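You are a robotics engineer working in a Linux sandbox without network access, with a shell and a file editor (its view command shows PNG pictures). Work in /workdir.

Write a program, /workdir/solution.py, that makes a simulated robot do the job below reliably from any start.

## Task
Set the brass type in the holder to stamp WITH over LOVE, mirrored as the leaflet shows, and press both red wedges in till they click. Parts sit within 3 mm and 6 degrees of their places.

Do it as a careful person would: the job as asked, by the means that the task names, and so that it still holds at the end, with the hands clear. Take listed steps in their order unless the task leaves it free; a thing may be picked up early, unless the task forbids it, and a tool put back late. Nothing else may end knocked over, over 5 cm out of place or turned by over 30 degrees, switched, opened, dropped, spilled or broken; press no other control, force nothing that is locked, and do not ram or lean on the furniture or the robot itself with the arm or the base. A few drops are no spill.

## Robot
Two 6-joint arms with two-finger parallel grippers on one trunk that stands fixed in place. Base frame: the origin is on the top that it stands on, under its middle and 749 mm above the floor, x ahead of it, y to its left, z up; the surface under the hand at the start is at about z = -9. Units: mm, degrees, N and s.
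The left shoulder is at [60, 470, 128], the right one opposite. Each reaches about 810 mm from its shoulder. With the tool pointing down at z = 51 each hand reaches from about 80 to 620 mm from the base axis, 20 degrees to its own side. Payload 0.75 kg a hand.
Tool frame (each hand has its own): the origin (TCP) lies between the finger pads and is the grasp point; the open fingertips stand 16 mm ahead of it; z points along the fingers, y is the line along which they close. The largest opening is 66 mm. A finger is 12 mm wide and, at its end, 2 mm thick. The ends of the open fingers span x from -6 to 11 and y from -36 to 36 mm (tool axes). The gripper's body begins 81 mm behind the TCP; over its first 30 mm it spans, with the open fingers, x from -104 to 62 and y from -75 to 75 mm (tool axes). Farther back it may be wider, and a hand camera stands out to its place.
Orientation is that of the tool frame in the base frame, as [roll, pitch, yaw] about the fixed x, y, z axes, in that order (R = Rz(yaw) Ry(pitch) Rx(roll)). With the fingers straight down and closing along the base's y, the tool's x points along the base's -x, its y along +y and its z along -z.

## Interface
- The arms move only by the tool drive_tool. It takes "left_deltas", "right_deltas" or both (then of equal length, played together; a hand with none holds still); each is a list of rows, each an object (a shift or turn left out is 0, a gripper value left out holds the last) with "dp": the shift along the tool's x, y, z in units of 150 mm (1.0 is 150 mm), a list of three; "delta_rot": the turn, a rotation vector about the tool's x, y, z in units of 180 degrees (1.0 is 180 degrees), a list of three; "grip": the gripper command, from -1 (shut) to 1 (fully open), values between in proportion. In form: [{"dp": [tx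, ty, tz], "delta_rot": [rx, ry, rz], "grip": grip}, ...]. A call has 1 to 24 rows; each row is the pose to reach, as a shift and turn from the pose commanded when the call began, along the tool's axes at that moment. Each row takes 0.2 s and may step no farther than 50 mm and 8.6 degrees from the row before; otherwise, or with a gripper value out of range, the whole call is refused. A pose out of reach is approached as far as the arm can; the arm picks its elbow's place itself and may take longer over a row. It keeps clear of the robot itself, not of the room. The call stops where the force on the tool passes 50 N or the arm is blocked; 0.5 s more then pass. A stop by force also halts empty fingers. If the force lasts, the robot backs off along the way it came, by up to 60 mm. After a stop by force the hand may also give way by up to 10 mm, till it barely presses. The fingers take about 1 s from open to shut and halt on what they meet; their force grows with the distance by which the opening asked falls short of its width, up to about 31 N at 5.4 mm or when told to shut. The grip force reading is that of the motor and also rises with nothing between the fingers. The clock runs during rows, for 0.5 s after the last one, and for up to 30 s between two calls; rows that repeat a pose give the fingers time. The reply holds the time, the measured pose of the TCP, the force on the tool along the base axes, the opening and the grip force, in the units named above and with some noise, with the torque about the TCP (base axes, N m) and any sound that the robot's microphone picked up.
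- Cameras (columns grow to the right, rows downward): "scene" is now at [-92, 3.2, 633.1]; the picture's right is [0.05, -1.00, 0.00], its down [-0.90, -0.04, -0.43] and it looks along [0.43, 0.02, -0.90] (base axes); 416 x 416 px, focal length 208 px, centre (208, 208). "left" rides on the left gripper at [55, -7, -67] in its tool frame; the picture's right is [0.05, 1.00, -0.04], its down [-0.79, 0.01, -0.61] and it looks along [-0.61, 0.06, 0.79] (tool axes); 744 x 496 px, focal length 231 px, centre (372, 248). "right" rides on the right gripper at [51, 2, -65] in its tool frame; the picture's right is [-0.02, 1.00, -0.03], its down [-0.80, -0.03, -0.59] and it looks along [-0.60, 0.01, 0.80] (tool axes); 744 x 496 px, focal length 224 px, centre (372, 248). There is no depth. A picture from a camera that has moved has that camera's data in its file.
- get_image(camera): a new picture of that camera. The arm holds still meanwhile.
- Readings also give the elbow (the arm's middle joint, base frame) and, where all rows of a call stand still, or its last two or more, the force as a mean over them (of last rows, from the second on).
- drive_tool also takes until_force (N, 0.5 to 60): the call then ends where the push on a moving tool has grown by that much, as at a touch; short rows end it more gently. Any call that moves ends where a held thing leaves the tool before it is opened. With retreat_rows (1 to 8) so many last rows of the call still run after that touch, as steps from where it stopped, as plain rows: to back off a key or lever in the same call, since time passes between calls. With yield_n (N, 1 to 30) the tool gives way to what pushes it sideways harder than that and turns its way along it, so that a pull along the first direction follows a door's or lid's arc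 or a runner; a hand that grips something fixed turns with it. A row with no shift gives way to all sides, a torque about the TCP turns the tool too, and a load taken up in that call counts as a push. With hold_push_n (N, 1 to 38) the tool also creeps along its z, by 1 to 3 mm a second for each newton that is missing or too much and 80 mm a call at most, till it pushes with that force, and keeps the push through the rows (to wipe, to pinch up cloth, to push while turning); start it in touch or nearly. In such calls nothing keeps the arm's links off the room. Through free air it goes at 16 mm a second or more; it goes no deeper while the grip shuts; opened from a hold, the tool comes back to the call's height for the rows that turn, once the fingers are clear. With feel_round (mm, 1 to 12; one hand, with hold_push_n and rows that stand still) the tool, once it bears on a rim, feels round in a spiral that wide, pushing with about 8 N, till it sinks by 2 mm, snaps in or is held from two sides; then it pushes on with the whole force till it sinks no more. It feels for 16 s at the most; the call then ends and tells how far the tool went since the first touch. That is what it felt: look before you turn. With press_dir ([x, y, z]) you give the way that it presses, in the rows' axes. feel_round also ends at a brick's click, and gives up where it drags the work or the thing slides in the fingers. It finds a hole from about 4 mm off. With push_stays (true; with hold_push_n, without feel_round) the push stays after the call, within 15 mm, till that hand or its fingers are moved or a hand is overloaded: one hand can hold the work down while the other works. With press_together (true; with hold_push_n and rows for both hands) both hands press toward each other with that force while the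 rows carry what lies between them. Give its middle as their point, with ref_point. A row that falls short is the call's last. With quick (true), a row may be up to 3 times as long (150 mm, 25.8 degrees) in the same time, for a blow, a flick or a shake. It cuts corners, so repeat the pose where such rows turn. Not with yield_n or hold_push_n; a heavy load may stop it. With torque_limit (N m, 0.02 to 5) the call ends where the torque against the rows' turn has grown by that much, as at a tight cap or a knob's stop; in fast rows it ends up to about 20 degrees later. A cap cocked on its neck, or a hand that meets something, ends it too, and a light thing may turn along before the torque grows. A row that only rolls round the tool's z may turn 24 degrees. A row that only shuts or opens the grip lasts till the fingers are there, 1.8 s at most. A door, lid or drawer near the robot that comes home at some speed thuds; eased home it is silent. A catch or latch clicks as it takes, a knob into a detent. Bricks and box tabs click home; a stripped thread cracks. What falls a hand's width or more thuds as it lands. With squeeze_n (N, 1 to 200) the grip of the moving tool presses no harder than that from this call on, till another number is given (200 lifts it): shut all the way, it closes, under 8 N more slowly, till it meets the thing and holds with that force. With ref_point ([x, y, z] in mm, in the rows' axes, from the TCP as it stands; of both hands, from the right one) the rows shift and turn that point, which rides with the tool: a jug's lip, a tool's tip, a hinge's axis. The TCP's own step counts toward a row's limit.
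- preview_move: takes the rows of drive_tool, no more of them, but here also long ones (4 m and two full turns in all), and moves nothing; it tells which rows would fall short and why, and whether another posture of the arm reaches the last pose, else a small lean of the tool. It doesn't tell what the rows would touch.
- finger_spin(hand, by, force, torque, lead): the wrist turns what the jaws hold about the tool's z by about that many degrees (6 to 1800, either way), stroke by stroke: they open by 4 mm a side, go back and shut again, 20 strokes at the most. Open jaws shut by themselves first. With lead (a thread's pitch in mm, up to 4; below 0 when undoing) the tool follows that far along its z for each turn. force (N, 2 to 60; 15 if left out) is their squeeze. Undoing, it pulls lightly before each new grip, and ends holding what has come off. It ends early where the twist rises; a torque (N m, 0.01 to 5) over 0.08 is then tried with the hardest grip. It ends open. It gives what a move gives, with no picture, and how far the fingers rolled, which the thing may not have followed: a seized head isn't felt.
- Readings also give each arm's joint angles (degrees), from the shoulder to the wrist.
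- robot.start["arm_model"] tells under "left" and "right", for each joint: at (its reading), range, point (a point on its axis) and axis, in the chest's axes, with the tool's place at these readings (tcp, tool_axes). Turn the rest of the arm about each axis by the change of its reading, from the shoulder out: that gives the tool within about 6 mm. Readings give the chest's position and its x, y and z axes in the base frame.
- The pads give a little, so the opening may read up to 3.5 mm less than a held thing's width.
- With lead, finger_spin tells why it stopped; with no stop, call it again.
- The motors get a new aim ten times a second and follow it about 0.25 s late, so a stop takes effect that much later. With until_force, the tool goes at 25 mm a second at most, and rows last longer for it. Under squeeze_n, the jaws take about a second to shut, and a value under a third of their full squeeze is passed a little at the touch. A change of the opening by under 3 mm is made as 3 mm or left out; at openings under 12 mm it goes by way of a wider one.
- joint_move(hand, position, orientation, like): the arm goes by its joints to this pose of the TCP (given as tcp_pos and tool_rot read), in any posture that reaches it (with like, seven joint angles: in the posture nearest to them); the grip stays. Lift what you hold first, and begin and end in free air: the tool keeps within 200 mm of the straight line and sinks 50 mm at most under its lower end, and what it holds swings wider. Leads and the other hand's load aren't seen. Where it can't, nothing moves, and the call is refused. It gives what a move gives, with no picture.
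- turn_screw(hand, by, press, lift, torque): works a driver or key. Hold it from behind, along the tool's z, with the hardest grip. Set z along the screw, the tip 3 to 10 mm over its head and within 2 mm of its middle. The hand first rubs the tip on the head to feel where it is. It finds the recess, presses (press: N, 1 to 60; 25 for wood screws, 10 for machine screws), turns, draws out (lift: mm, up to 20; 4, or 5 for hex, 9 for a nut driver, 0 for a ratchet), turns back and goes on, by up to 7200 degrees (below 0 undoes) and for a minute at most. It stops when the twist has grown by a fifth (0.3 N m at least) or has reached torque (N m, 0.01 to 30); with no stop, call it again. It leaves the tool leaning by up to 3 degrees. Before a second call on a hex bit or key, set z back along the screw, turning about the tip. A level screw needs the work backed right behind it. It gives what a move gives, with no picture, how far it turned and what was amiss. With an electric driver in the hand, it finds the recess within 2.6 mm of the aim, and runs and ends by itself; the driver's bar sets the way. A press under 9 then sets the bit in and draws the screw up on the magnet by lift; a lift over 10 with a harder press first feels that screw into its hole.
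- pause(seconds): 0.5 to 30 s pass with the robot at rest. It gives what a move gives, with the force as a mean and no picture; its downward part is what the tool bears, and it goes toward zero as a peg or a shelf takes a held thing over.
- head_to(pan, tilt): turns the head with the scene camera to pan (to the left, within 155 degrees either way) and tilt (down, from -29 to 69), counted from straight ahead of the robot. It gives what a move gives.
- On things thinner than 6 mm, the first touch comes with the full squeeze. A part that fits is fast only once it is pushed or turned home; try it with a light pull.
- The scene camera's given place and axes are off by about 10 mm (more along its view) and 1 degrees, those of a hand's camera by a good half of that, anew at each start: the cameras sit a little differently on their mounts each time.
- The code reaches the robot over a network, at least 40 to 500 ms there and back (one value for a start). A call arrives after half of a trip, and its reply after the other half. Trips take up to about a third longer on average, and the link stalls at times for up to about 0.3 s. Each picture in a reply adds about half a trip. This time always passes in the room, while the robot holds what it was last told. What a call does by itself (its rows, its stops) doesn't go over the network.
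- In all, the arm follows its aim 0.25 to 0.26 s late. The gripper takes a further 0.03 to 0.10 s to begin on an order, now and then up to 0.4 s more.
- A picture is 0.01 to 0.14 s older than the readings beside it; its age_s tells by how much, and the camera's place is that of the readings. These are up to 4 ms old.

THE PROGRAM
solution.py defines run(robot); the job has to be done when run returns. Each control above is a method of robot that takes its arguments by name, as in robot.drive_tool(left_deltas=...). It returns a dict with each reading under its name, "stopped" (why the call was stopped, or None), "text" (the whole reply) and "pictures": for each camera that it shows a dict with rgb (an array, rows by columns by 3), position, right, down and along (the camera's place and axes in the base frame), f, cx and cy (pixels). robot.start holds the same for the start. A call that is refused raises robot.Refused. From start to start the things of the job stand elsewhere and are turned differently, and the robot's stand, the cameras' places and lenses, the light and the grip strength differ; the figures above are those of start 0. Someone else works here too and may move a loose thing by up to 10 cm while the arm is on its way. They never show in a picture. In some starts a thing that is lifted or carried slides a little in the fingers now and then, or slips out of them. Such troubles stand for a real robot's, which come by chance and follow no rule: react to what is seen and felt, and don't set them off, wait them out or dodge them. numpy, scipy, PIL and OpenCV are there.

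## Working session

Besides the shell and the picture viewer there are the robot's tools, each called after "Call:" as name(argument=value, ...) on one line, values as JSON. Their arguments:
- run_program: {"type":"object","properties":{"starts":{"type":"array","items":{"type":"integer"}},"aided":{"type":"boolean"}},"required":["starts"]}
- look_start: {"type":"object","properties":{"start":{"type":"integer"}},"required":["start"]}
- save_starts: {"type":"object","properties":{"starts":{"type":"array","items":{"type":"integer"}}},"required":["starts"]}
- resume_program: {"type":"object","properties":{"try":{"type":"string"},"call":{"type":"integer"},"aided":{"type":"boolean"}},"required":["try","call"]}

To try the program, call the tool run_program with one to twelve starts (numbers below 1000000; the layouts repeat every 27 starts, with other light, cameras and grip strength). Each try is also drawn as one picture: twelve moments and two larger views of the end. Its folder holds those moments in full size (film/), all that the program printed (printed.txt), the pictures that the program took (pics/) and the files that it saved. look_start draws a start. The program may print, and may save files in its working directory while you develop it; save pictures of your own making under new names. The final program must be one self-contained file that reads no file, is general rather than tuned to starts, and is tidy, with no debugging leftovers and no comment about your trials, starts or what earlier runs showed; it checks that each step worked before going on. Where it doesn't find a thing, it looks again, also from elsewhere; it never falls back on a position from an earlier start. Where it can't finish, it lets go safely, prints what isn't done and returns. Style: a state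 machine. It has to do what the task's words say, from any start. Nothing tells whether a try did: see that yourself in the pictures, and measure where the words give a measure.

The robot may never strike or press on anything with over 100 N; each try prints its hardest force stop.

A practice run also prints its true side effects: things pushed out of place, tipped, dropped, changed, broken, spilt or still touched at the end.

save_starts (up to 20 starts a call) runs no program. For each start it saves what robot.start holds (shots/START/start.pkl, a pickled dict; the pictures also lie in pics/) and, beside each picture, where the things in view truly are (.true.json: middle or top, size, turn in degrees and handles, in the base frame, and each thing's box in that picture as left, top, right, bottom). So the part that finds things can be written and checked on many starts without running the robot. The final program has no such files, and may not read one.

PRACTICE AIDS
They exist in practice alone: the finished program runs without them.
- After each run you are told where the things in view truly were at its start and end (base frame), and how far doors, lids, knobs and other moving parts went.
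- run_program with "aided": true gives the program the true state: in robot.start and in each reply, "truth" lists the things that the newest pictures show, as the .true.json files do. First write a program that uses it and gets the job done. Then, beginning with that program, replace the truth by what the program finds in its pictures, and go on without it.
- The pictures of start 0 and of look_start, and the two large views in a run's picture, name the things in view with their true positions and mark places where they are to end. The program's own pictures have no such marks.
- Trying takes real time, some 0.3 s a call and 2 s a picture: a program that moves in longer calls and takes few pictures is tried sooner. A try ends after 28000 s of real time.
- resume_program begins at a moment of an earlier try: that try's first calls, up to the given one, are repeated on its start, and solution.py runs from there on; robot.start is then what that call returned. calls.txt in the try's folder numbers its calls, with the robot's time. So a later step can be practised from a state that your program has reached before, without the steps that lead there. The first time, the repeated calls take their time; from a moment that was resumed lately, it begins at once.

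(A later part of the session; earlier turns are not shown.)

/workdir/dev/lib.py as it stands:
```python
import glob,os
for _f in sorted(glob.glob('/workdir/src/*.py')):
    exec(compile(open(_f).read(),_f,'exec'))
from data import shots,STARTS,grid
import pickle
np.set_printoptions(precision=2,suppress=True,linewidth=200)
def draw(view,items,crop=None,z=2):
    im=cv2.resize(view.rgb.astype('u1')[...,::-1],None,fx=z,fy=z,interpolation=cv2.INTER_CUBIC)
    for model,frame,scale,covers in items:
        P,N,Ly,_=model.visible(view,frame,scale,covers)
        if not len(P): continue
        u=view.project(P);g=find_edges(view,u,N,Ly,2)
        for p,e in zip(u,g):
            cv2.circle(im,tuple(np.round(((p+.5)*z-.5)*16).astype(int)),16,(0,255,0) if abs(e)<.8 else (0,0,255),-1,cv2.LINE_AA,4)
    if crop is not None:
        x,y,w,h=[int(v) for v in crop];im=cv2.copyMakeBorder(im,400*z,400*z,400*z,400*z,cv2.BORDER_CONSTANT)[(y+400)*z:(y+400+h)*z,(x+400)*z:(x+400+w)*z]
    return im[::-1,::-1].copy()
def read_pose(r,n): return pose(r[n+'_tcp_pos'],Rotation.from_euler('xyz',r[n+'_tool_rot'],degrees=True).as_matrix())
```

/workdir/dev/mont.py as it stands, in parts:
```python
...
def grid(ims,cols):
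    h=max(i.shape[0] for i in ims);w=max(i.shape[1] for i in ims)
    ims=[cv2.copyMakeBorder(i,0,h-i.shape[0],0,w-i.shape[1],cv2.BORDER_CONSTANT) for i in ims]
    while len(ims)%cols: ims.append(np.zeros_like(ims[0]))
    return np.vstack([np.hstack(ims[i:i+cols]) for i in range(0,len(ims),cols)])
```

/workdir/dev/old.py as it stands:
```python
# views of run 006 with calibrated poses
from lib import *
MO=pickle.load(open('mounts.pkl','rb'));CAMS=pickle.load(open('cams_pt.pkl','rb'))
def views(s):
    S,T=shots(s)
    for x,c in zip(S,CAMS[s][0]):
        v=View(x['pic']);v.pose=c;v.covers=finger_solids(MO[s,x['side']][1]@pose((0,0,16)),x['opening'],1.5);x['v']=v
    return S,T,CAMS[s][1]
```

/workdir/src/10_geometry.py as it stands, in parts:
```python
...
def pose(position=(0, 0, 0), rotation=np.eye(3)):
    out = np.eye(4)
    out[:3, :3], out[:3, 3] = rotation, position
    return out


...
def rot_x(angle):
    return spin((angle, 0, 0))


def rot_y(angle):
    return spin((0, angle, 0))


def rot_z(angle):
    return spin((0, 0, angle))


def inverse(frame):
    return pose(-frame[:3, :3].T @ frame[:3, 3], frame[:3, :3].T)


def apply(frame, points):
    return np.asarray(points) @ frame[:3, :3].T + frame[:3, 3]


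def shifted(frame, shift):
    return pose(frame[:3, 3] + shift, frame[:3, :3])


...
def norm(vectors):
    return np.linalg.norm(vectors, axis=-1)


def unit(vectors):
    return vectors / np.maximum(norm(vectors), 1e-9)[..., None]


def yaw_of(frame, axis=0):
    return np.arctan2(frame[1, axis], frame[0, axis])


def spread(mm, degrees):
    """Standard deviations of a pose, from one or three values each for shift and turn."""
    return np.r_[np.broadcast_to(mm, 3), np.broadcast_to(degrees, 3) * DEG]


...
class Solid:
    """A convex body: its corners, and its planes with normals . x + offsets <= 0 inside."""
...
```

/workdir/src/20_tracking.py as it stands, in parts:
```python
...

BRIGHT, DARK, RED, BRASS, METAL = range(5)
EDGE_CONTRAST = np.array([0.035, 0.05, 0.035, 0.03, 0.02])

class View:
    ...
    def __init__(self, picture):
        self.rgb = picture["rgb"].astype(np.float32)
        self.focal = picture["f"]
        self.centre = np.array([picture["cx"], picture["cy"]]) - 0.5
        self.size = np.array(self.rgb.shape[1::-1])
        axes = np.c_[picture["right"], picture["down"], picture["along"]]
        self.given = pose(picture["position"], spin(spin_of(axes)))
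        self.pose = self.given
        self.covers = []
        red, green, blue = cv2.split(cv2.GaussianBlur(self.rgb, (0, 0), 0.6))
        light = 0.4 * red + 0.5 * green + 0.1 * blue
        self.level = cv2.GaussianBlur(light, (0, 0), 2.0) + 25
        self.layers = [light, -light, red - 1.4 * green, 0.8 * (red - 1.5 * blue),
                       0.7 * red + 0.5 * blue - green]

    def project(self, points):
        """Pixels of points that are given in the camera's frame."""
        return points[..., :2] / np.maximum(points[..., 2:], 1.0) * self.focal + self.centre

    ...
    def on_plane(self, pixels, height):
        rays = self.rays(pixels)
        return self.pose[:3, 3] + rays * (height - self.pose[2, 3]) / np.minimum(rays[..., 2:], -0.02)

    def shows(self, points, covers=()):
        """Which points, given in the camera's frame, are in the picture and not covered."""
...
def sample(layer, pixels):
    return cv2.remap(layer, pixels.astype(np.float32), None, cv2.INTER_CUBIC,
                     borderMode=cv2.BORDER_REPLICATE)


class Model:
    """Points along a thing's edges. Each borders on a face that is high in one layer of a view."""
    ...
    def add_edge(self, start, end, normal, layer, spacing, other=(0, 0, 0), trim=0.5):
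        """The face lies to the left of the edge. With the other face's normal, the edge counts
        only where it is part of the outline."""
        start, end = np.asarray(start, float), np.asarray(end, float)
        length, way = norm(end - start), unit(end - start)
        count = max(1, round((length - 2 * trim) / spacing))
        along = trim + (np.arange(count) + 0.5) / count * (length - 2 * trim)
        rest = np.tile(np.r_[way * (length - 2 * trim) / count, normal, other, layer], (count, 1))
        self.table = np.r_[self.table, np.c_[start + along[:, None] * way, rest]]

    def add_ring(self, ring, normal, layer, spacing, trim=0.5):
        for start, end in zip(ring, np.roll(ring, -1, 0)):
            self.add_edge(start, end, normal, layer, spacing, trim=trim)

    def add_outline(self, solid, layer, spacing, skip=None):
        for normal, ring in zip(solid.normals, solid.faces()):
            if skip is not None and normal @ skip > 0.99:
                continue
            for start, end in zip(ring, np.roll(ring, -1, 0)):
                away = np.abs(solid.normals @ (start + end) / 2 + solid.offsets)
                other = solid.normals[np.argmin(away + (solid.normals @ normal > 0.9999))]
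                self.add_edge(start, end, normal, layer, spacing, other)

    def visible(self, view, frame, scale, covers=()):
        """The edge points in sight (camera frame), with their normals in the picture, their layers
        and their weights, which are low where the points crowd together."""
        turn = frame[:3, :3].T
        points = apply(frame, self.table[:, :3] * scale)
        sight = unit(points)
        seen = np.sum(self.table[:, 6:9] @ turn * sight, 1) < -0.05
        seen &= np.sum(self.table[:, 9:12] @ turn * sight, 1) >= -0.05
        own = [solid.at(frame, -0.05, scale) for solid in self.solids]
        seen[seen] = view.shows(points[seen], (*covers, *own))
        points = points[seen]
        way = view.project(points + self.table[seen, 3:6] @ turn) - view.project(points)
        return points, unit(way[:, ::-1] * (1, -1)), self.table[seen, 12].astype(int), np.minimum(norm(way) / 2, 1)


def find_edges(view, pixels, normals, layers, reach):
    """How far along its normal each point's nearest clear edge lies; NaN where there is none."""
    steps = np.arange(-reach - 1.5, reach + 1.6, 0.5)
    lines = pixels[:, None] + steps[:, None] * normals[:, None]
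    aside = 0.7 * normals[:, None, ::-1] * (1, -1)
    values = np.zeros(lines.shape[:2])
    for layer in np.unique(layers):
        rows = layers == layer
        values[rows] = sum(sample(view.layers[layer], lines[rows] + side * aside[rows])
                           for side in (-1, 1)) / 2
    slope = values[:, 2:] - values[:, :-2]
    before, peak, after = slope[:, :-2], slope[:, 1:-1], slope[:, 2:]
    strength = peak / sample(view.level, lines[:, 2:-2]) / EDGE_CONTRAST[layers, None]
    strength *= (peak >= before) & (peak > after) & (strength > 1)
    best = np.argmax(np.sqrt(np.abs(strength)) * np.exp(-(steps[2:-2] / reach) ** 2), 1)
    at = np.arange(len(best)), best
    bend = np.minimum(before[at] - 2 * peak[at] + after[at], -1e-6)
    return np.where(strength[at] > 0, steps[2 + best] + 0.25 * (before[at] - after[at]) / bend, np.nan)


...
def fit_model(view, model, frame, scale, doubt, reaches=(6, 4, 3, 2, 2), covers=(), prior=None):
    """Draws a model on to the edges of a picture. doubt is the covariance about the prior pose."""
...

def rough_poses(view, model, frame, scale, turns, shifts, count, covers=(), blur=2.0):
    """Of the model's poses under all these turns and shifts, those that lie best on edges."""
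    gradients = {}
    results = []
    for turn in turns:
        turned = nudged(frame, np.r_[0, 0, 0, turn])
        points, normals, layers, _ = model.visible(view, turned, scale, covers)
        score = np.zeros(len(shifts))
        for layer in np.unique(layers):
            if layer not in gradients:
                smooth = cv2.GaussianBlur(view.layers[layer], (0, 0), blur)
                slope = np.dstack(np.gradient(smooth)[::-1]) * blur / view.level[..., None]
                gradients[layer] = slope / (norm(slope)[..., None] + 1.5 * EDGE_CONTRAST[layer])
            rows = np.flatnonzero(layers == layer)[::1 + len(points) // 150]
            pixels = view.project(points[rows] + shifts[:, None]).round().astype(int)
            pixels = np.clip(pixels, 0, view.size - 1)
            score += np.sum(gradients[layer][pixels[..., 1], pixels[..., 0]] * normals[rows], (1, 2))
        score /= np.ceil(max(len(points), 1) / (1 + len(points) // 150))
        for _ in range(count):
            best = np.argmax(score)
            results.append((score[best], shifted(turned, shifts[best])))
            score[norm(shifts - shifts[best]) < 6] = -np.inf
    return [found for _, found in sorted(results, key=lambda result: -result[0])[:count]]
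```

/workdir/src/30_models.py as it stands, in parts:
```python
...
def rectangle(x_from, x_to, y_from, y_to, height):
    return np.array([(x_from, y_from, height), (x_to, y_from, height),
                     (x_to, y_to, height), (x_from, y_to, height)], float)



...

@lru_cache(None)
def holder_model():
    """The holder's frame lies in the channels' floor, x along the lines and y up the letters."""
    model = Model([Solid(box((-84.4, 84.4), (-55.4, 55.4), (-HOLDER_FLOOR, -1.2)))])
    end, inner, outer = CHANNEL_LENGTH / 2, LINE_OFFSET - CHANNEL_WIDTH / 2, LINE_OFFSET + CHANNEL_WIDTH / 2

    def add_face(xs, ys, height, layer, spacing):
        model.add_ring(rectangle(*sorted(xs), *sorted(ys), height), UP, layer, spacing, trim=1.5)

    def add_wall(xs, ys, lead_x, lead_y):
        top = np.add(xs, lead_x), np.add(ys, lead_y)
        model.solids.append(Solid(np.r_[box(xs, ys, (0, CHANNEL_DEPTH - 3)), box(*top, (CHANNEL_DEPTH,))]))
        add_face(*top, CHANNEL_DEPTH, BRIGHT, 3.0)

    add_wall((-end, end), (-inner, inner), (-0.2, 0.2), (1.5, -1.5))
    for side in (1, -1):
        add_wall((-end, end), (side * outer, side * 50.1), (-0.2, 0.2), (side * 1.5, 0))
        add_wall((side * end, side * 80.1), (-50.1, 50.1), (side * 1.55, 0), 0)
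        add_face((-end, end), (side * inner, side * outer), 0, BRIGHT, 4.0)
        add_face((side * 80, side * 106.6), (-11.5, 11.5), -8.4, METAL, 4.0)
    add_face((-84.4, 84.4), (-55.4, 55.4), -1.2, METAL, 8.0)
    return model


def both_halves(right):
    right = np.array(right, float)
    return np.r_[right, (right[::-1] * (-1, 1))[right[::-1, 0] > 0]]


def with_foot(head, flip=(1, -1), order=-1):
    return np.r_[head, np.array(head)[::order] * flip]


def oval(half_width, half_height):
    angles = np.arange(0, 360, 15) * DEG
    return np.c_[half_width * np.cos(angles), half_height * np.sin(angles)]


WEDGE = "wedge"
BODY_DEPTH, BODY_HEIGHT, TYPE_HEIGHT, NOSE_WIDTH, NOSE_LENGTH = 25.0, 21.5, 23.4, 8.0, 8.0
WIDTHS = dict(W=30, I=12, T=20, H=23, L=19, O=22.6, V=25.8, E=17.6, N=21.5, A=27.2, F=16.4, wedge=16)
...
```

View /workdir/v/a.png

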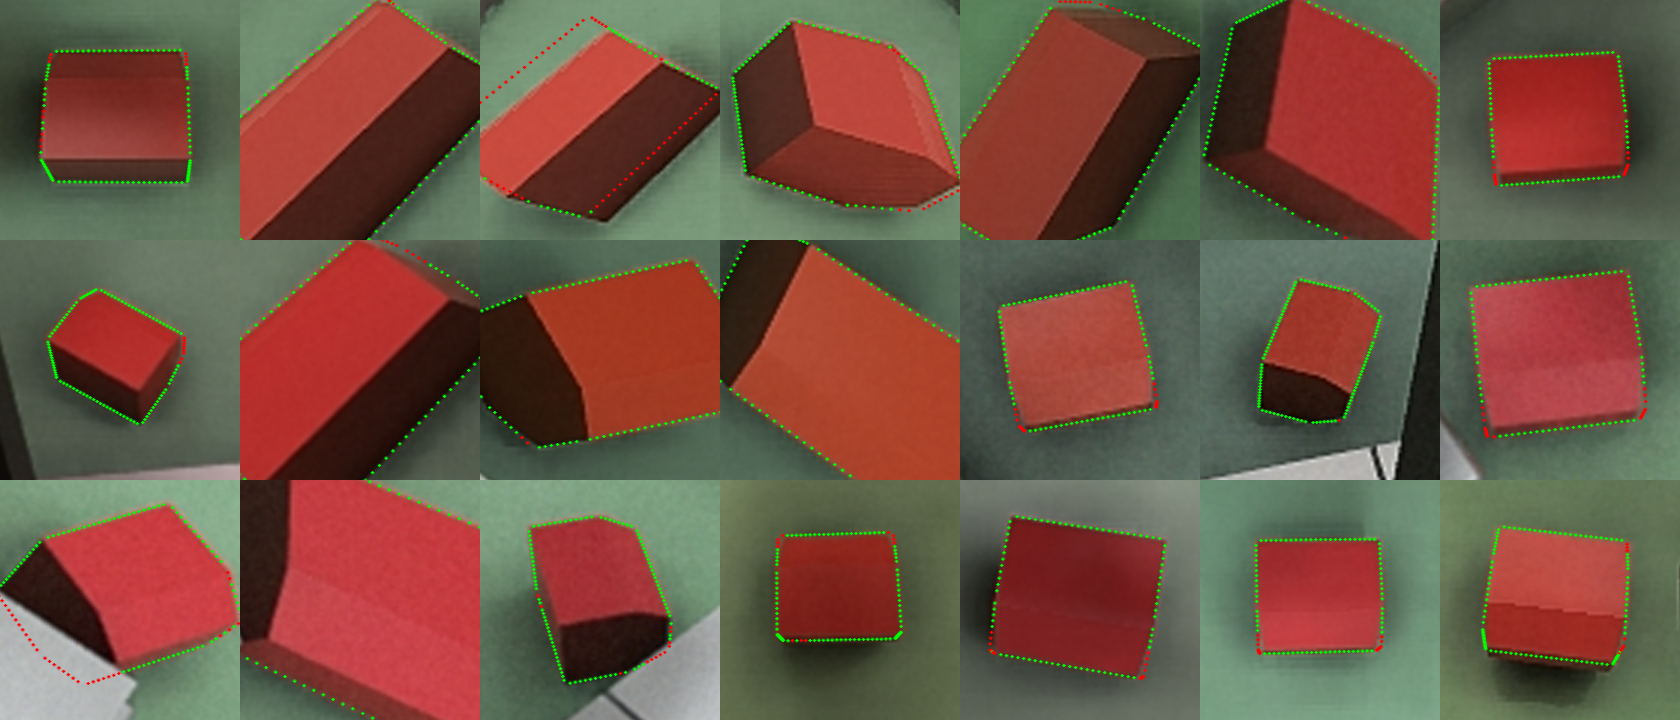

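```bash
cd /workdir/dev && cat > wedge2.py <<'E'
from old import *
from scipy.optimize import minimize
def build(th):
    w,h,nw,nl,nd,yl=th;d=25;wm=nw+(w-nw)*min(yl/nl,1)
    so=Solid(np.r_[box((-w/2,w/2),(-d/2,d/2),(nl,h)),box((-nw/2,nw/2),(-nd/2,nd/2),(0,)),box((-wm/2,wm/2),(-d/2,d/2),(yl,)) if yl<nl-.2 else np.zeros((0,3))]);M=Model([so]);M.add_outline(so,RED,1.0,);return M
M=build([16,21.5,7,7.3,23,7.3]);items=[]
for s in STARTS:
    S,T,sc=views(s)
    for x in S:
        v=x['v'];R=v.pose[:3,:3];B=np.kron(np.eye(2),R.T);D=B@np.diag(spread((4,4,2),(.1,.1,2))**2)@B.T
        for t in T:
            if 'wedge' not in t['name'] or not t['tilt']: continue
            F=[]
            for sg in (1,-1):
                fr=inverse(v.pose)@pose(t['centre'],rot_z(t['yaw']*DEG)@rot_y(sg*90*DEG))@pose((0,0,-10.75*sc))
                if norm(fr[:3,3])>200 or not v.shows(apply(fr,box((-12,12),(-16,16),(-1,23)))).all(): continue
                F.append(fit_model(v,M,fr,sc,D,(4,3,2,2,1.5)))
            if len(F)<2: continue
            f=max(F,key=lambda f:f.support)
            if f.support>.8: items.append((v,sc,f.frame,D))
def score(th):
    M=build(th);return -np.mean([fit_model(v,M,fr,sc,D,(2,1.5)).support for v,sc,fr,D in items])
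for th in ([16,21.5,7,7.3,23,8],[16,21.5,7,7.3,22,2]):
    r=minimize(score,th,method='Nelder-Mead',options=dict(maxfev=200,initial_simplex=np.r_[[th],th+np.eye(6)*.7]));print(r.x,r.fun)
ims=[]
for v,sc,fr,D in items:
    u=v.project(apply(fr,box((-8,8),(-13,13),(0,22))*sc));lo,hi=u.min(0)-3,u.max(0)+3;n=max(hi-lo)
    ims.append(cv2.resize((255*(draw(v,[],(lo[0],lo[1],n,n),3)/255)**.55).astype('u1'),(260,260)))
cv2.imwrite('../v/a.png',grid(ims[:18],6))
E
python3 wedge2.py
```

```text
[15.83 21.34  8.06  6.9  22.96  8.24] -0.9557853547412489
[15.94 21.38  8.01  7.4  22.86  5.65] -0.9559554556523793
```

View /workdir/v/a.png

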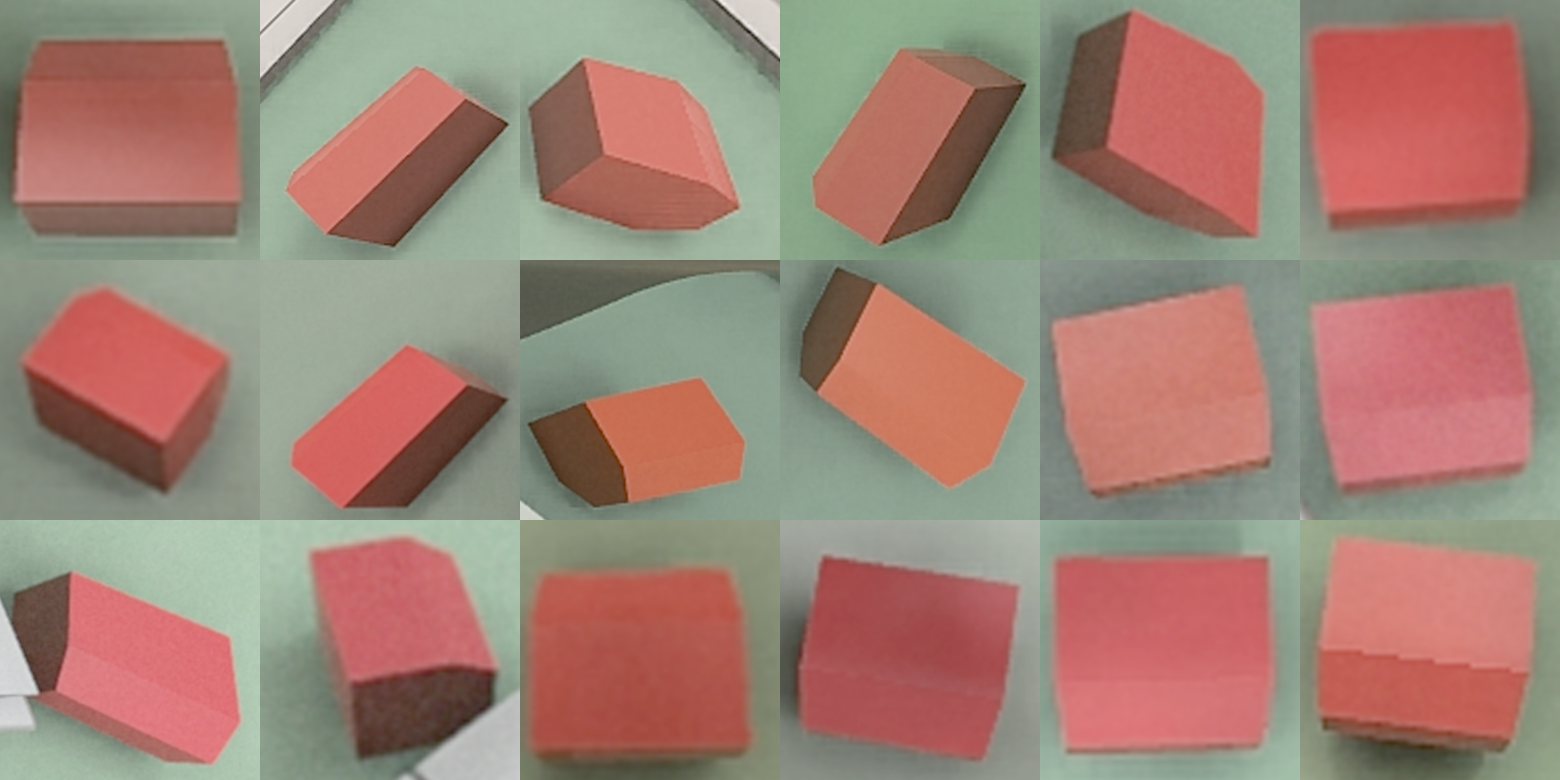

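```bash
cd /workdir && python3 - <<'E'
p='src/30_models.py';s=open(p).read()
s=s.replace("BODY_DEPTH, BODY_HEIGHT, TYPE_HEIGHT, NOSE_WIDTH, NOSE_LENGTH = 25.0, 21.5, 23.4, 8.0, 8.0","BODY_DEPTH, BODY_HEIGHT, TYPE_HEIGHT, WEDGE_HEIGHT = 25.0, 21.0, 23.5, 21.5\nREVERSIBLE = (\"I\", \"H\", \"O\", \"N\", WEDGE)")
a=s.index('@lru_cache(None)\ndef body_of')
s=s[:a]+'''@lru_cache(None)
def body_of(name):
    """A part's frame lies in the middle of its foot, x along the line and y up the letter."""
    x, y = WIDTHS[name] / 2, BODY_DEPTH / 2
    height, (cut_x, cut_y, cut_z) = (WEDGE_HEIGHT, (4, 1, 7.2)) if name == WEDGE else (BODY_HEIGHT, (1, 1, 1.5))
    return Solid(np.r_[box((-x, x), (-y, y), (cut_z, height)), rectangle(cut_x - x, x - cut_x, cut_y - y, y - cut_y, 0)])


@lru_cache(None)
def part_model(name):
    model = Model([body_of(name)])
    if name == WEDGE:
        model.add_outline(body_of(name), RED, 1.0)
        return model
    model.add_outline(body_of(name), BRASS, 1.5, skip=UP)
    x, y = WIDTHS[name] / 2 - 0.5, BODY_DEPTH / 2 - 0.5
    model.add_ring(rectangle(-x, x, -y, y, BODY_HEIGHT), UP, DARK, 1.5)
    for ring in GLYPHS[name]:
        model.add_ring(np.c_[ring * 1.007, np.full(len(ring), TYPE_HEIGHT)], UP, BRIGHT, 1.2, trim=0.3)
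    return model


def size_of(name):
    return np.array([WIDTHS[name], BODY_DEPTH, WEDGE_HEIGHT if name == WEDGE else TYPE_HEIGHT])


@dataclass(eq=False)
class Part:
    """A letter or a wedge, with how well the picture that it was found in agrees with it."""
    name: str
    frame: np.ndarray
    scale: float
    score: float = 1.0

    @classmethod
    def resting(cls, name, scale, spot, rotation):
        """The part as it lies, so turned, with its middle over a spot on the ground."""
        size = size_of(name) * scale
        middle = spot + UP * (np.abs(rotation[2]) @ size / 2)
        return cls(name, pose(middle - rotation[:, 2] * size[2] / 2, rotation), scale)

    def at(self, frame):
        return Part(self.name, frame, self.scale, self.score)

    @property
    def size(self):
        return size_of(self.name) * self.scale

    @property
    def middle(self):
        return apply(self.frame, UP * self.size / 2)

    @property
    def ground(self):
        return self.middle[2] - np.abs(self.frame[2, :3]) @ self.size / 2

    def solid(self, margin=0.0):
        return body_of(self.name).at(self.frame, margin, self.scale)
'''
open(p,'w').write(s)
E
cat > src/40_detection.py <<'E'

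# ---------------------------------------------------------- finding parts with a hand's camera

SURE = 0.75
UPRIGHT = np.eye(3)
ON_SIDE = rot_y(90 * DEG)
RESTS = (UPRIGHT, ON_SIDE, rot_x(90 * DEG), rot_x(180 * DEG))


def draw_face(name, yaw, pixels, step):
    """A letter's face from above, dark with a bright glyph, on a square of middling brightness."""
    fine = 4
    canvas = np.full((pixels * fine, pixels * fine), 0.65, np.float32)
    x, y = WIDTHS[name] / 2 - 0.5, BODY_DEPTH / 2 - 0.5
    for rings, shade in (([rectangle(-x, x, -y, y, 0)[:, :2]], 0.15), (GLYPHS[name], 1.0)):
        corners = [(ring @ rot_z(yaw)[:2, :2].T / step + pixels / 2) * fine - 0.5 for ring in rings]
        cv2.fillPoly(canvas, [np.round(ring * 8).astype(np.int32) for ring in corners], shade, shift=3)
    return cv2.resize(canvas, (pixels, pixels), interpolation=cv2.INTER_AREA)


@lru_cache(None)
def face_patterns():
    return [(name, yaw * DEG, cv2.GaussianBlur(draw_face(name, yaw * DEG, 27, 1.3), (0, 0), 0.8))
            for name in GLYPHS for yaw in range(0, 180 if name in REVERSIBLE else 360, 12)]


def plane_grid(pixels, step):
    """A square of points round the origin, with x along the columns and y along the rows."""
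    x, y = np.meshgrid(*[(np.arange(pixels) - (pixels - 1) / 2) * step] * 2)
    return np.dstack([x, y, np.zeros_like(x)])


def likeness(view, part, covers=()):
    """The correlation between a letter's glyph and what the picture shows in its place."""
    flat = plane_grid(60, 0.5)
    points = apply(inverse(view.pose) @ part.frame, (flat + UP * TYPE_HEIGHT) * part.scale)
    inside = (np.abs(flat[..., 0]) < WIDTHS[part.name] / 2 - 2) & (np.abs(flat[..., 1]) < BODY_DEPTH / 2 - 2)
    inside[inside] = view.shows(points[inside], covers)
    if inside.sum() < 400:
        return 0.0
    drawn = cv2.GaussianBlur(draw_face(part.name, 0, 60, 0.5), (0, 0), 1.6 * points[30, 30, 2] / view.focal)
    return np.corrcoef(drawn[inside], sample(view.layers[BRIGHT], view.project(points))[inside] + 1e-3 * drawn[inside])[0, 1]


def in_camera(view, deviations, axes=np.eye(3)):
    """The covariance in a camera's axes of a pose with these deviations along the given axes."""
    turn = np.kron(np.eye(2), view.pose[:3, :3].T @ axes)
    return turn @ np.diag(deviations ** 2) @ turn.T


def fit_part(view, part, doubt, covers=(), reaches=(4, 3, 2, 1.5), search=0):
    """The part drawn on to the picture, after a search of so many mm across the line of sight."""
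    model, prior = part_model(part.name), inverse(view.pose) @ part.frame
    starts = [prior]
    if search:
        across = np.linalg.svd(prior[None, :3, 3])[2][::-1]
        shifts = box(*[np.arange(-search, search + 0.1, 0.8)] * 2, (0,)) @ across
        starts += rough_poses(view, model, prior, part.scale, [np.zeros(3)], shifts, 2, covers, blur=1.2)
    fits = [fit_model(view, model, start, part.scale, doubt, reaches, covers, prior) for start in starts]
    fit = max(fits, key=lambda each: each.support)
    found = Part(part.name, view.pose @ fit.frame, part.scale, fit.support)
    if part.name != WEDGE and unit(fit.frame[:3, 3]) @ fit.frame[:3, 2] < -0.45:
        found.score = (fit.support + 2 * likeness(view, found, covers)) / 3
    return found


def upright_letters(view, centre, scale, radius=190):
    """The letters that stand round this point on the ground."""
    step = 1.3 * scale
    ground = plane_grid(int(2 * radius / step), step) + centre
    points = apply(inverse(view.pose), ground + UP * TYPE_HEIGHT * scale)
    plan = cv2.GaussianBlur(sample(view.layers[BRIGHT], view.project(points)), (0, 0), 0.6)
    ground, points = ground[13:-13, 13:-13], points[13:-13, 13:-13]
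    best = {name: np.zeros((2, *ground.shape[:2]), np.float32) for name in GLYPHS}
    for name, yaw, pattern in face_patterns():
        match = cv2.matchTemplate(plan, pattern, cv2.TM_CCOEFF_NORMED)
        better = match > best[name][0]
        best[name][0][better], best[name][1][better] = match[better], yaw
    mean = cv2.blur(plan, (15, 15))
    contrast = (cv2.blur(plan ** 2, (15, 15)) > 1.025 * mean ** 2 + 30)[13:-13, 13:-13]
    left = np.max([match for match, _ in best.values()], 0) * contrast
    left[left > 0.5] *= view.shows(points[left > 0.5])
    letters = []
    for _ in range(14):
        if left.max() <= 0.5:
            break
        away = norm(ground - ground.reshape(-1, 3)[left.argmax()])
        left[away < 17 * scale] = 0
        near = away < 4
        guesses = sorted(((match[near].max(), name, yaws[near][match[near].argmax()], ground[near][match[near].argmax()])
                          for name, (match, yaws) in best.items()), key=lambda guess: -guess[0])[:4]
        fits = [fit_part(view, Part.resting(name, scale, spot, rot_z(yaw)), in_camera(view, spread(8, (1, 1, 8))),
                         reaches=(2.5, 2, 1.5, 1.5)) for _, name, yaw, spot in guesses]
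        letters.append(max(fits, key=lambda letter: letter.score))
    return [letter for letter in letters if letter.score > 0.62]


def red_patches(view):
    red, green, blue = cv2.split(cv2.GaussianBlur(view.rgb, (0, 0), 0.8) + 4)
    return patches((red > 1.75 * green) & (red * blue > 1.25 * green ** 2) & (red > 45))


def patches(mask, least=40):
    """The pixels of each connected part of a mask."""
    count, labels, stats, _ = cv2.connectedComponentsWithStats(mask.astype(np.uint8))
    return [np.argwhere(labels == label)[:, ::-1] for label in range(1, count) if stats[label, cv2.CC_STAT_AREA] >= least]


def resting_fits(view, name, scale, pixel, ground, rests, covers=()):
    """The ways in which a part seen at this pixel may rest on the ground, the best first."""
    fits = []
    down = view.pose[2, :3]
    shifts = box(*[np.arange(-6, 6.1, 1.0)] * 2, (0,)) @ view.pose[:3, :3]
    for rest in rests:
        height = Part.resting(name, scale, ground * UP, rest).middle[2]
        spot = np.r_[view.on_plane(pixel, height)[:2], ground]
        for half in range(1 if name in REVERSIBLE and abs(rest[2, 2]) > 0.5 else 2):
            frames = [inverse(view.pose) @ Part.resting(name, scale, spot, rot_z((yaw + 180 * half) * DEG) @ rest).frame
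                      for yaw in range(0, 180, 10)]
            for frame in rough_poses(view, part_model(name), frames, scale, shifts, 2, covers, blur=1.5):
                fits.append(fit_part(view, Part(name, view.pose @ frame, scale), in_camera(view, spread(4, (1, 1, 8))), covers))
    return sorted(fits, key=lambda part: -part.score)
E
python3 - <<'E'
p='/workdir/src/20_tracking.py';s=open(p).read()
a=s.index('def rough_poses')
s=s[:a]+'''def rough_poses(view, model, frames, scale, shifts, count, covers=(), blur=2.0):
    """Of these poses of a model, each under all these shifts, those that lie best on edges."""
    results = []
    for frame in frames:
        points, normals, layers, shares = model.visible(view, frame, scale, covers)
        score, total = np.zeros(len(shifts)), 3.0
        for layer in np.unique(layers):
            rows = np.flatnonzero(layers == layer)[::1 + len(points) // 150]
            pixels = np.clip(view.project(points[rows] + shifts[:, None]).round().astype(int), 0, view.size - 1)
            slopes = view.slopes(layer, blur)[pixels[..., 1], pixels[..., 0]]
            score += np.sum(slopes * normals[rows] * shares[rows, None], (1, 2))
            total += shares[rows].sum()
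        for _ in range(count):
            best = np.argmax(score)
            results.append((score[best] / total, shifted(frame, shifts[best])))
            score[norm(shifts - shifts[best]) < 3] = -np.inf
    return [found for _, found in sorted(results, key=lambda result: -result[0])[:count]]
'''
s=s.replace('''        self.covers = []
''','''        self.covers = []
        self.known_slopes = {}
''')
s=s.replace('''    def project(self, points):''','''    def slopes(self, layer, blur):
        """Which way a layer rises at each pixel; the length nears 1 at clear edges."""
        if (layer, blur) not in self.known_slopes:
            smooth = cv2.GaussianBlur(self.layers[layer], (0, 0), blur)
            slope = np.dstack(np.gradient(smooth)[::-1]) * blur / self.level[..., None]
            self.known_slopes[layer, blur] = slope / (norm(slope)[..., None] + 1.5 * EDGE_CONTRAST[layer])
        return self.known_slopes[layer, blur]

    def project(self, points):''')
open(p,'w').write(s)
p='/workdir/src/40_detection.py';s=open(p).read()
s=s.replace("rough_poses(view, model, prior, part.scale, [np.zeros(3)], shifts,","rough_poses(view, model, [prior], part.scale, shifts,").replace("    down = view.pose[2, :3]\n","")
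open(p,'w').write(s)
E
cd dev && cat > det1.py <<'E'
from old import *
import time,sys
for s in STARTS[int(sys.argv[1])::2]:
    S,T,sc=views(s);tz=[t['foot_top_z'][0] for t in T if t['tilt']==90][0]
    for i,x in enumerate(S):
        if not (x['tag']=='survey' or 'wedge' in x['tag']): continue
        v=x['v'];t0=time.time();c=v.on_plane(v.centre-(0,50),tz+4);L=upright_letters(v,c,sc);t1=time.time();msg=[]
        for l in L:
            t=min(T,key=lambda t:norm(l.middle-t['centre'])+50*('tray' in t['name']));d=norm(l.middle-t['centre']);per=180 if l.name in REVERSIBLE else 360;dy=(yaw_of(l.frame)/DEG-t['yaw']+per/2)%per-per/2
            ok=t['name'][7].upper()==l.name and d<(4 if l.name not in 'NAF' else 25) and abs(dy)<3
            msg.append(f"{l.name}{l.score:.2f}"+('' if ok else f"!({t['name'][7]} {d:.0f} {dy:.0f})"))
        for t in T:
            if 'letter' in t['name'] and abs(t['centre']-c).max()<165 and v.shows(apply(inverse(v.pose),box((-12,12),(-12,12),(12,))+t['centre'])).all() and t['name'][7].upper() not in [l.name for l in L]: msg.append('MISS'+t['name'][7])
        for p in red_patches(v):
            g=v.on_plane(p.mean(0),tz+12)
            if norm(g-c)>250: continue
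            t=min(T,key=lambda t:norm(g-t['centre'])+50*('tray' in t['name']))
            F=resting_fits(v,WEDGE,sc,p.mean(0),tz+2.5,RESTS);b=F[0];alt=[f for f in F if f.frame[:3,2]@b.frame[:3,2]<.8][0]
            msg.append(f"[{t['name'][:5]} {t['tilt']} d{norm(b.middle-t['centre']):.0f} {np.round(b.frame[2,:3]).astype(int)} {b.score:.2f} alt {np.round(alt.frame[2,:3]).astype(int)} {alt.score:.2f}]")
        print(s,i,f'{t1-t0:.1f} {time.time()-t1:.1f}',*msg)
E
export OMP_NUM_THREADS=1; (python3 det1.py 0 > o1.txt 2>&1 &  python3 det1.py 1 > o2.txt 2>&1; wait); cat o1.txt o2.txt
```

```text
0 0 0.4 0.2 T0.98 A0.95 W0.96 V0.95 N0.96 [locki 0 d2 [0 0 1] 0.99 alt [ 0  0 -1] 0.92]
0 1 0.3 0.1 T0.96 A0.96 W0.95 V0.95 [locki 0 d3 [0 0 1] 0.98 alt [-1  0  0] 0.94]
0 5 0.3 0.5 [locki 90 d1 [-1  0  0] 0.94 alt [ 0  0 -1] 0.83] [locki 90 d176 [0 0 1] 0.00 alt [-1  0  0] 0.00] [locki 90 d126 [-1  0  0] 0.85 alt [-1  0  0] 0.83] [type  0 d113 [ 0  0 -1] 0.79 alt [0 0 1] 0.75]
0 6 0.4 0.2 W0.91 T0.94 N0.91 [locki 0 d0 [0 0 1] 0.96 alt [ 0  0 -1] 0.96]
0 17 0.3 0.0 H0.98 L0.97 O0.97 E0.96 I0.97
0 18 0.3 0.0 H0.98 L0.97 O0.95!(o 4 -1) E0.97 I0.97
5 0 0.3 0.0 A0.97 L0.96 W0.96 T0.97 N0.96
5 1 0.3 0.0 A0.97 L0.96 T0.97 W0.95
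5 16 0.4 0.1 H0.98 E0.96 O0.96 I0.95 F0.94 [locki 0 d3 [0 0 1] 0.97 alt [ 0  0 -1] 0.90]
5 17 0.3 0.1 E0.96 I0.96 L0.63!(h 95 -97) [locki 0 d1 [0 0 1] 0.82 alt [-1  0  0] 0.80]
5 22 0.3 0.3 [locki 90 d1 [-1  0  0] 0.95 alt [0 1 0] 0.76] [locki 90 d109 [ 0  0 -1] 0.62 alt [-1  0  0] 0.55]
5 23 0.3 0.2 O0.95 I0.81!(f 3 2) I0.95 MISSf [locki 0 d1 [0 0 1] 0.99 alt [ 0  0 -1] 0.98]
9 0 0.4 0.1 H0.98 A0.97 W0.97 T0.97 [locki 0 d3 [0 0 1] 0.97 alt [ 0  0 -1] 0.94]
9 1 0.4 0.1 H0.98 W0.97 A0.97 T0.96 [locki 0 d6 [-1  0  0] 0.97 alt [0 0 1] 0.97]
9 5 0.4 0.2 [locki 90 d1 [-1  0  0] 0.98 alt [-1  0  0] 0.73]
9 6 0.4 0.2 A0.92 H0.96 [locki 0 d1 [0 0 1] 0.99 alt [ 0  0 -1] 0.99]
9 17 0.4 0.0 E0.97 V0.96 O0.97 I0.94
9 18 0.4 0.0 V0.98 E0.97 I0.95 O0.95!(o 4 -0)
20 0 0.4 0.2 V0.96 A0.96 W0.94 E0.93 [type  0 d173 [ 0  0 -1] 0.51 alt [-1  0  0] 0.47]
20 1 0.3 0.0 V0.95 A0.95 W0.95 E0.92
20 16 0.4 0.2 L0.97 T0.97 I0.97 H0.97 F0.96 [locki 0 d3 [ 0  0 -1] 0.97 alt [0 0 1] 0.97]
20 17 0.3 0.2 L0.97 I0.97 H0.98 I0.86!(f 8 0) [locki 90 d1 [-1  0  0] 0.98 alt [-1  0  0] 0.80]
20 22 0.5 0.2 [locki 90 d1 [-1  0  0] 0.99 alt [-1  0  0] 0.81]
20 23 0.3 0.2 I0.97 [locki 0 d0 [0 0 1] 0.95 alt [ 0  0 -1] 0.78]
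4 0 0.4 0.2 A0.97 H0.97 W0.95 L0.92!(l 4 -1) N0.93 [locki 0 d4 [0 0 1] 0.97 alt [ 0  0 -1] 0.93]
4 1 0.4 0.1 H0.95 A0.96 W0.95 [locki 0 d3 [0 0 1] 0.98 alt [-1  0  0] 0.96]
4 5 0.4 0.2 A0.93 L0.92 [locki 0 d1 [0 0 1] 0.95 alt [ 0  0 -1] 0.95]
4 16 0.4 0.0 T0.96 O0.96 V0.96 I0.95
4 17 0.4 0.0 T0.97 O0.96 V0.95!(v 6 -0) I0.96
4 23 0.4 0.4 T0.74!(l 6 179) [type  0 d164 [0 0 1] 0.68 alt [-1  0  0] 0.29] [locki 90 d2 [-1  0  0] 0.97 alt [-1  0  0] 0.78] [type  0 d155 [ 0  0 -1] 0.46 alt [-1  0  0] 0.41]
7 0 0.4 0.0 E0.97 T0.97 A0.97 L0.96 W0.96
7 1 0.3 0.0 A0.97 L0.97 W0.96 T0.98 E0.95
7 16 0.4 0.3 O0.97 H0.97 I0.97 V0.96 [locki 90 d1 [-1  0  0] 0.95 alt [0 0 1] 0.95] [locki 0 d4 [0 0 1] 0.98 alt [ 0  0 -1] 0.92]
7 17 0.3 0.1 O0.97 H0.98 I0.96 V0.95 [locki 0 d11 [-1  0  0] 0.97 alt [0 0 1] 0.96]
7 22 0.4 0.3 [locki 90 d2 [-1  0  0] 0.98 alt [-1  0  0] 0.75] [type  0 d132 [-1  0  0] 0.62 alt [ 0  0 -1] 0.52]
7 23 0.3 0.2 I0.93 L0.68!(f 16 -176) MISSf [locki 0 d1 [0 0 1] 0.99 alt [ 0  0 -1] 0.97]
16 0 0.4 0.3 T0.97 A0.96 W0.96 O0.97 [lette 0 d155 [-1  0  0] 0.68 alt [0 1 0] 0.46] [type  0 d160 [-1  0  0] 0.80 alt [-1  0  0] 0.79]
16 1 0.3 0.0 A0.96 T0.98 W0.96 O0.97
16 6 0.4 0.2 [locki 90 d1 [-1  0  0] 0.97 alt [-1  0  0] 0.79]
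16 17 0.4 0.2 E0.97 V0.96 H0.97 F0.66!(i 3 178) MISSi [locki 0 d4 [0 0 1] 0.97 alt [ 0  0 -1] 0.86]
16 18 0.3 0.2 V0.97 E0.98 H0.96 I0.97 [locki 0 d2 [0 0 1] 0.96 alt [ 0  0 -1] 0.81]
16 23 0.3 0.1 E0.93 MISSv [locki 0 d1 [0 0 1] 0.99 alt [ 0  0 -1] 0.97]
24 0 0.4 0.1 O0.99 A0.96 W0.96 E0.95 [locki 90 d4 [-1  0  0] 0.99 alt [-1  0  0] 0.69]
24 1 0.4 0.2 O0.98 A0.96 W0.96 E0.95 [locki 90 d1 [-1  0  0] 0.98 alt [-1  0  0] 0.64]
24 6 0.3 0.2 [locki 90 d1 [-1  0  0] 0.87 alt [-1  0  0] 0.82]
24 17 0.3 0.1 L0.98 H0.98 I0.96 V0.95 F0.96 [locki 0 d4 [0 0 1] 0.99 alt [-1  0  0] 0.95]
24 18 0.4 0.0 L0.97 H0.97 V0.94 I0.97
24 23 0.3 0.2 V0.93 L0.71!(f 6 177) L0.69!(i 4 178) MISSi [locki 0 d1 [0 0 1] 0.99 alt [ 0  0 -1] 0.98]
```

```bash
cd /workdir && python3 - <<'E'
p='src/20_tracking.py';s=open(p).read()
s=s.replace("BRIGHT, DARK, RED, BRASS, METAL = range(5)\nEDGE_CONTRAST = np.array([0.035, 0.05, 0.035, 0.03, 0.02])","BRIGHT, DARK, RED, BRASS, METAL, CREASE = range(6)\nEDGE_CONTRAST = np.array([0.035, 0.05, 0.035, 0.03, 0.02, 0.03])")
s=s.replace("0.7 * red + 0.5 * blue - green]","0.7 * red + 0.5 * blue - green, red]")
s=s.replace('''        """The face lies to the left of the edge. With the other face's normal, the edge counts
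        only where it is part of the outline."""''','''        """The face lies to the left of the edge. With the other face's normal, the edge counts
        only where it is part of the outline, and a crease only where it isn't."""''')
s=s.replace("def add_outline(self, solid, layer, spacing, skip=None):","def add_outline(self, solid, layer, spacing, skip=None):")
s=s.replace('''        seen = np.sum(self.table[:, 6:9] @ turn * sight, 1) < -0.05
        seen &= np.sum(self.table[:, 9:12] @ turn * sight, 1) >= -0.05
''','''        face, other = (-np.sum(self.table[:, first:first + 3] @ turn * sight, 1) for first in (6, 9))
        seen = np.where(self.table[:, 12] == CREASE, np.minimum(face, other) > 0.15, (face > 0.05) & (other <= 0.05))
''')
s=s.replace('''    slope = values[:, 2:] - values[:, :-2]
''','''    slope = values[:, 2:] - values[:, :-2]
    slope = np.where(layers[:, None] == CREASE, np.abs(slope), slope)
''')
open(p,'w').write(s)
p='src/30_models.py';s=open(p).read()
s=s.replace('''        model.add_outline(body_of(name), RED, 1.0)
''','''        model.add_outline(body_of(name), RED, 1.0)
        model.add_outline(body_of(name), CREASE, 3.0)
''')
open(p,'w').write(s)
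p='src/40_detection.py';s=open(p).read()
s=s.replace('''    return sorted(fits, key=lambda part: -part.score)''','''    for part in fits:
        part.score -= 0.002 * max(abs(part.ground - ground) - 3, 0) ** 2
    return sorted(fits, key=lambda part: -part.score)''')
open(p,'w').write(s)
E
cd dev; sed -i 's/L=upright_letters(v,c,sc)/L=[]/; s/msg.append(.MISS.*$/pass/; s/^        print(s,i/        if msg: print(s,i/' det1.py
export OMP_NUM_THREADS=1; (python3 det1.py 0 > o1.txt 2>&1 &  python3 det1.py 1 > o2.txt 2>&1; wait); cat o1.txt o2.txt | sed 's/\[ 0  0 -1\]/down/g; s/\[0 0 1\]/up/g; s/\[-1  0  0\]/side/g; s/locki //g' | paste -sd'|' | fold -w 4000
```

```text
0 0 0.0 0.2 [0 d2 up 0.99 alt down 0.71]|0 1 0.0 0.2 [0 d2 up 0.96 alt side 0.90]|0 5 0.0 0.6 [90 d2 side 0.96 alt up 0.71] [90 d172 up 0.00 alt side 0.00] [90 d126 side 0.68 alt down 0.51] [type  0 d109 [0 1 0] 0.68 alt up 0.62]|0 6 0.0 0.2 [0 d0 up 0.97 alt down 0.76]|5 16 0.0 0.2 [0 d1 up 0.97 alt side 0.80]|5 17 0.0 0.2 [0 d1 up 0.86 alt side 0.81]|5 22 0.0 0.3 [90 d1 side 0.83 alt [0 1 0] 0.60] [90 d107 down 0.69 alt side 0.45]|5 23 0.0 0.2 [0 d1 up 0.95 alt down 0.75]|9 0 0.0 0.2 [0 d1 up 0.86 alt side 0.74]|9 1 0.0 0.1 [0 d4 [0 1 0] 0.93 alt [0 1 0] 0.92]|9 5 0.0 0.2 [90 d1 side 0.75 alt [0 1 0] 0.61]|9 6 0.0 0.2 [0 d1 up 0.99 alt side 0.67]|20 0 0.0 0.2 [type  0 d172 [0 1 0] 0.54 alt down 0.48]|20 16 0.0 0.2 [0 d2 up 0.98 alt side 0.80]|20 17 0.0 0.2 [90 d1 side 0.90 alt up 0.64]|20 22 0.0 0.2 [90 d1 side 0.93 alt side 0.57]|20 23 0.0 0.2 [0 d1 up 0.92 alt down 0.68]|4 0 0.0 0.2 [0 d1 up 0.97 alt side 0.64]|4 1 0.0 0.2 [0 d6 side 0.94 alt down 0.85]|4 5 0.0 0.2 [0 d1 up 0.96 alt down 0.76]|4 23 0.0 0.5 [type  0 d163 up 0.54 alt side 0.28] [90 d2 side 0.83 alt side 0.56] [type  0 d155 side 0.34 alt up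 0.33]|7 16 0.0 0.4 [90 d2 side 0.93 alt up 0.73] [0 d3 up 0.97 alt side 0.89]|7 17 0.0 0.2 [0 d3 up 0.97 alt side 0.97]|7 22 0.0 0.3 [90 d2 side 0.90 alt up 0.55] [type  0 d130 down 0.58 alt side 0.50]|7 23 0.0 0.2 [0 d1 up 0.99 alt down 0.74]|16 0 0.0 0.3 [lette 0 d154 [0 1 0] 0.56 alt down 0.48] [type  0 d166 down 0.57 alt [0 1 0] 0.55]|16 6 0.0 0.2 [90 d1 side 0.83 alt side 0.66]|16 17 0.0 0.2 [0 d1 up 0.91 alt side 0.64]|16 18 0.0 0.2 [0 d1 up 0.86 alt side 0.56]|16 23 0.0 0.2 [0 d1 up 0.99 alt down 0.64]|24 0 0.0 0.2 [90 d4 side 0.46 alt up 0.46]|24 1 0.0 0.2 [90 d1 side 0.93 alt up 0.67]|24 6 0.0 0.2 [90 d1 side 0.90 alt side 0.58]|24 17 0.0 0.2 [0 d5 side 0.85 alt side 0.52]|24 23 0.0 0.2 [0 d1 up 0.99 alt down 0.78]
```

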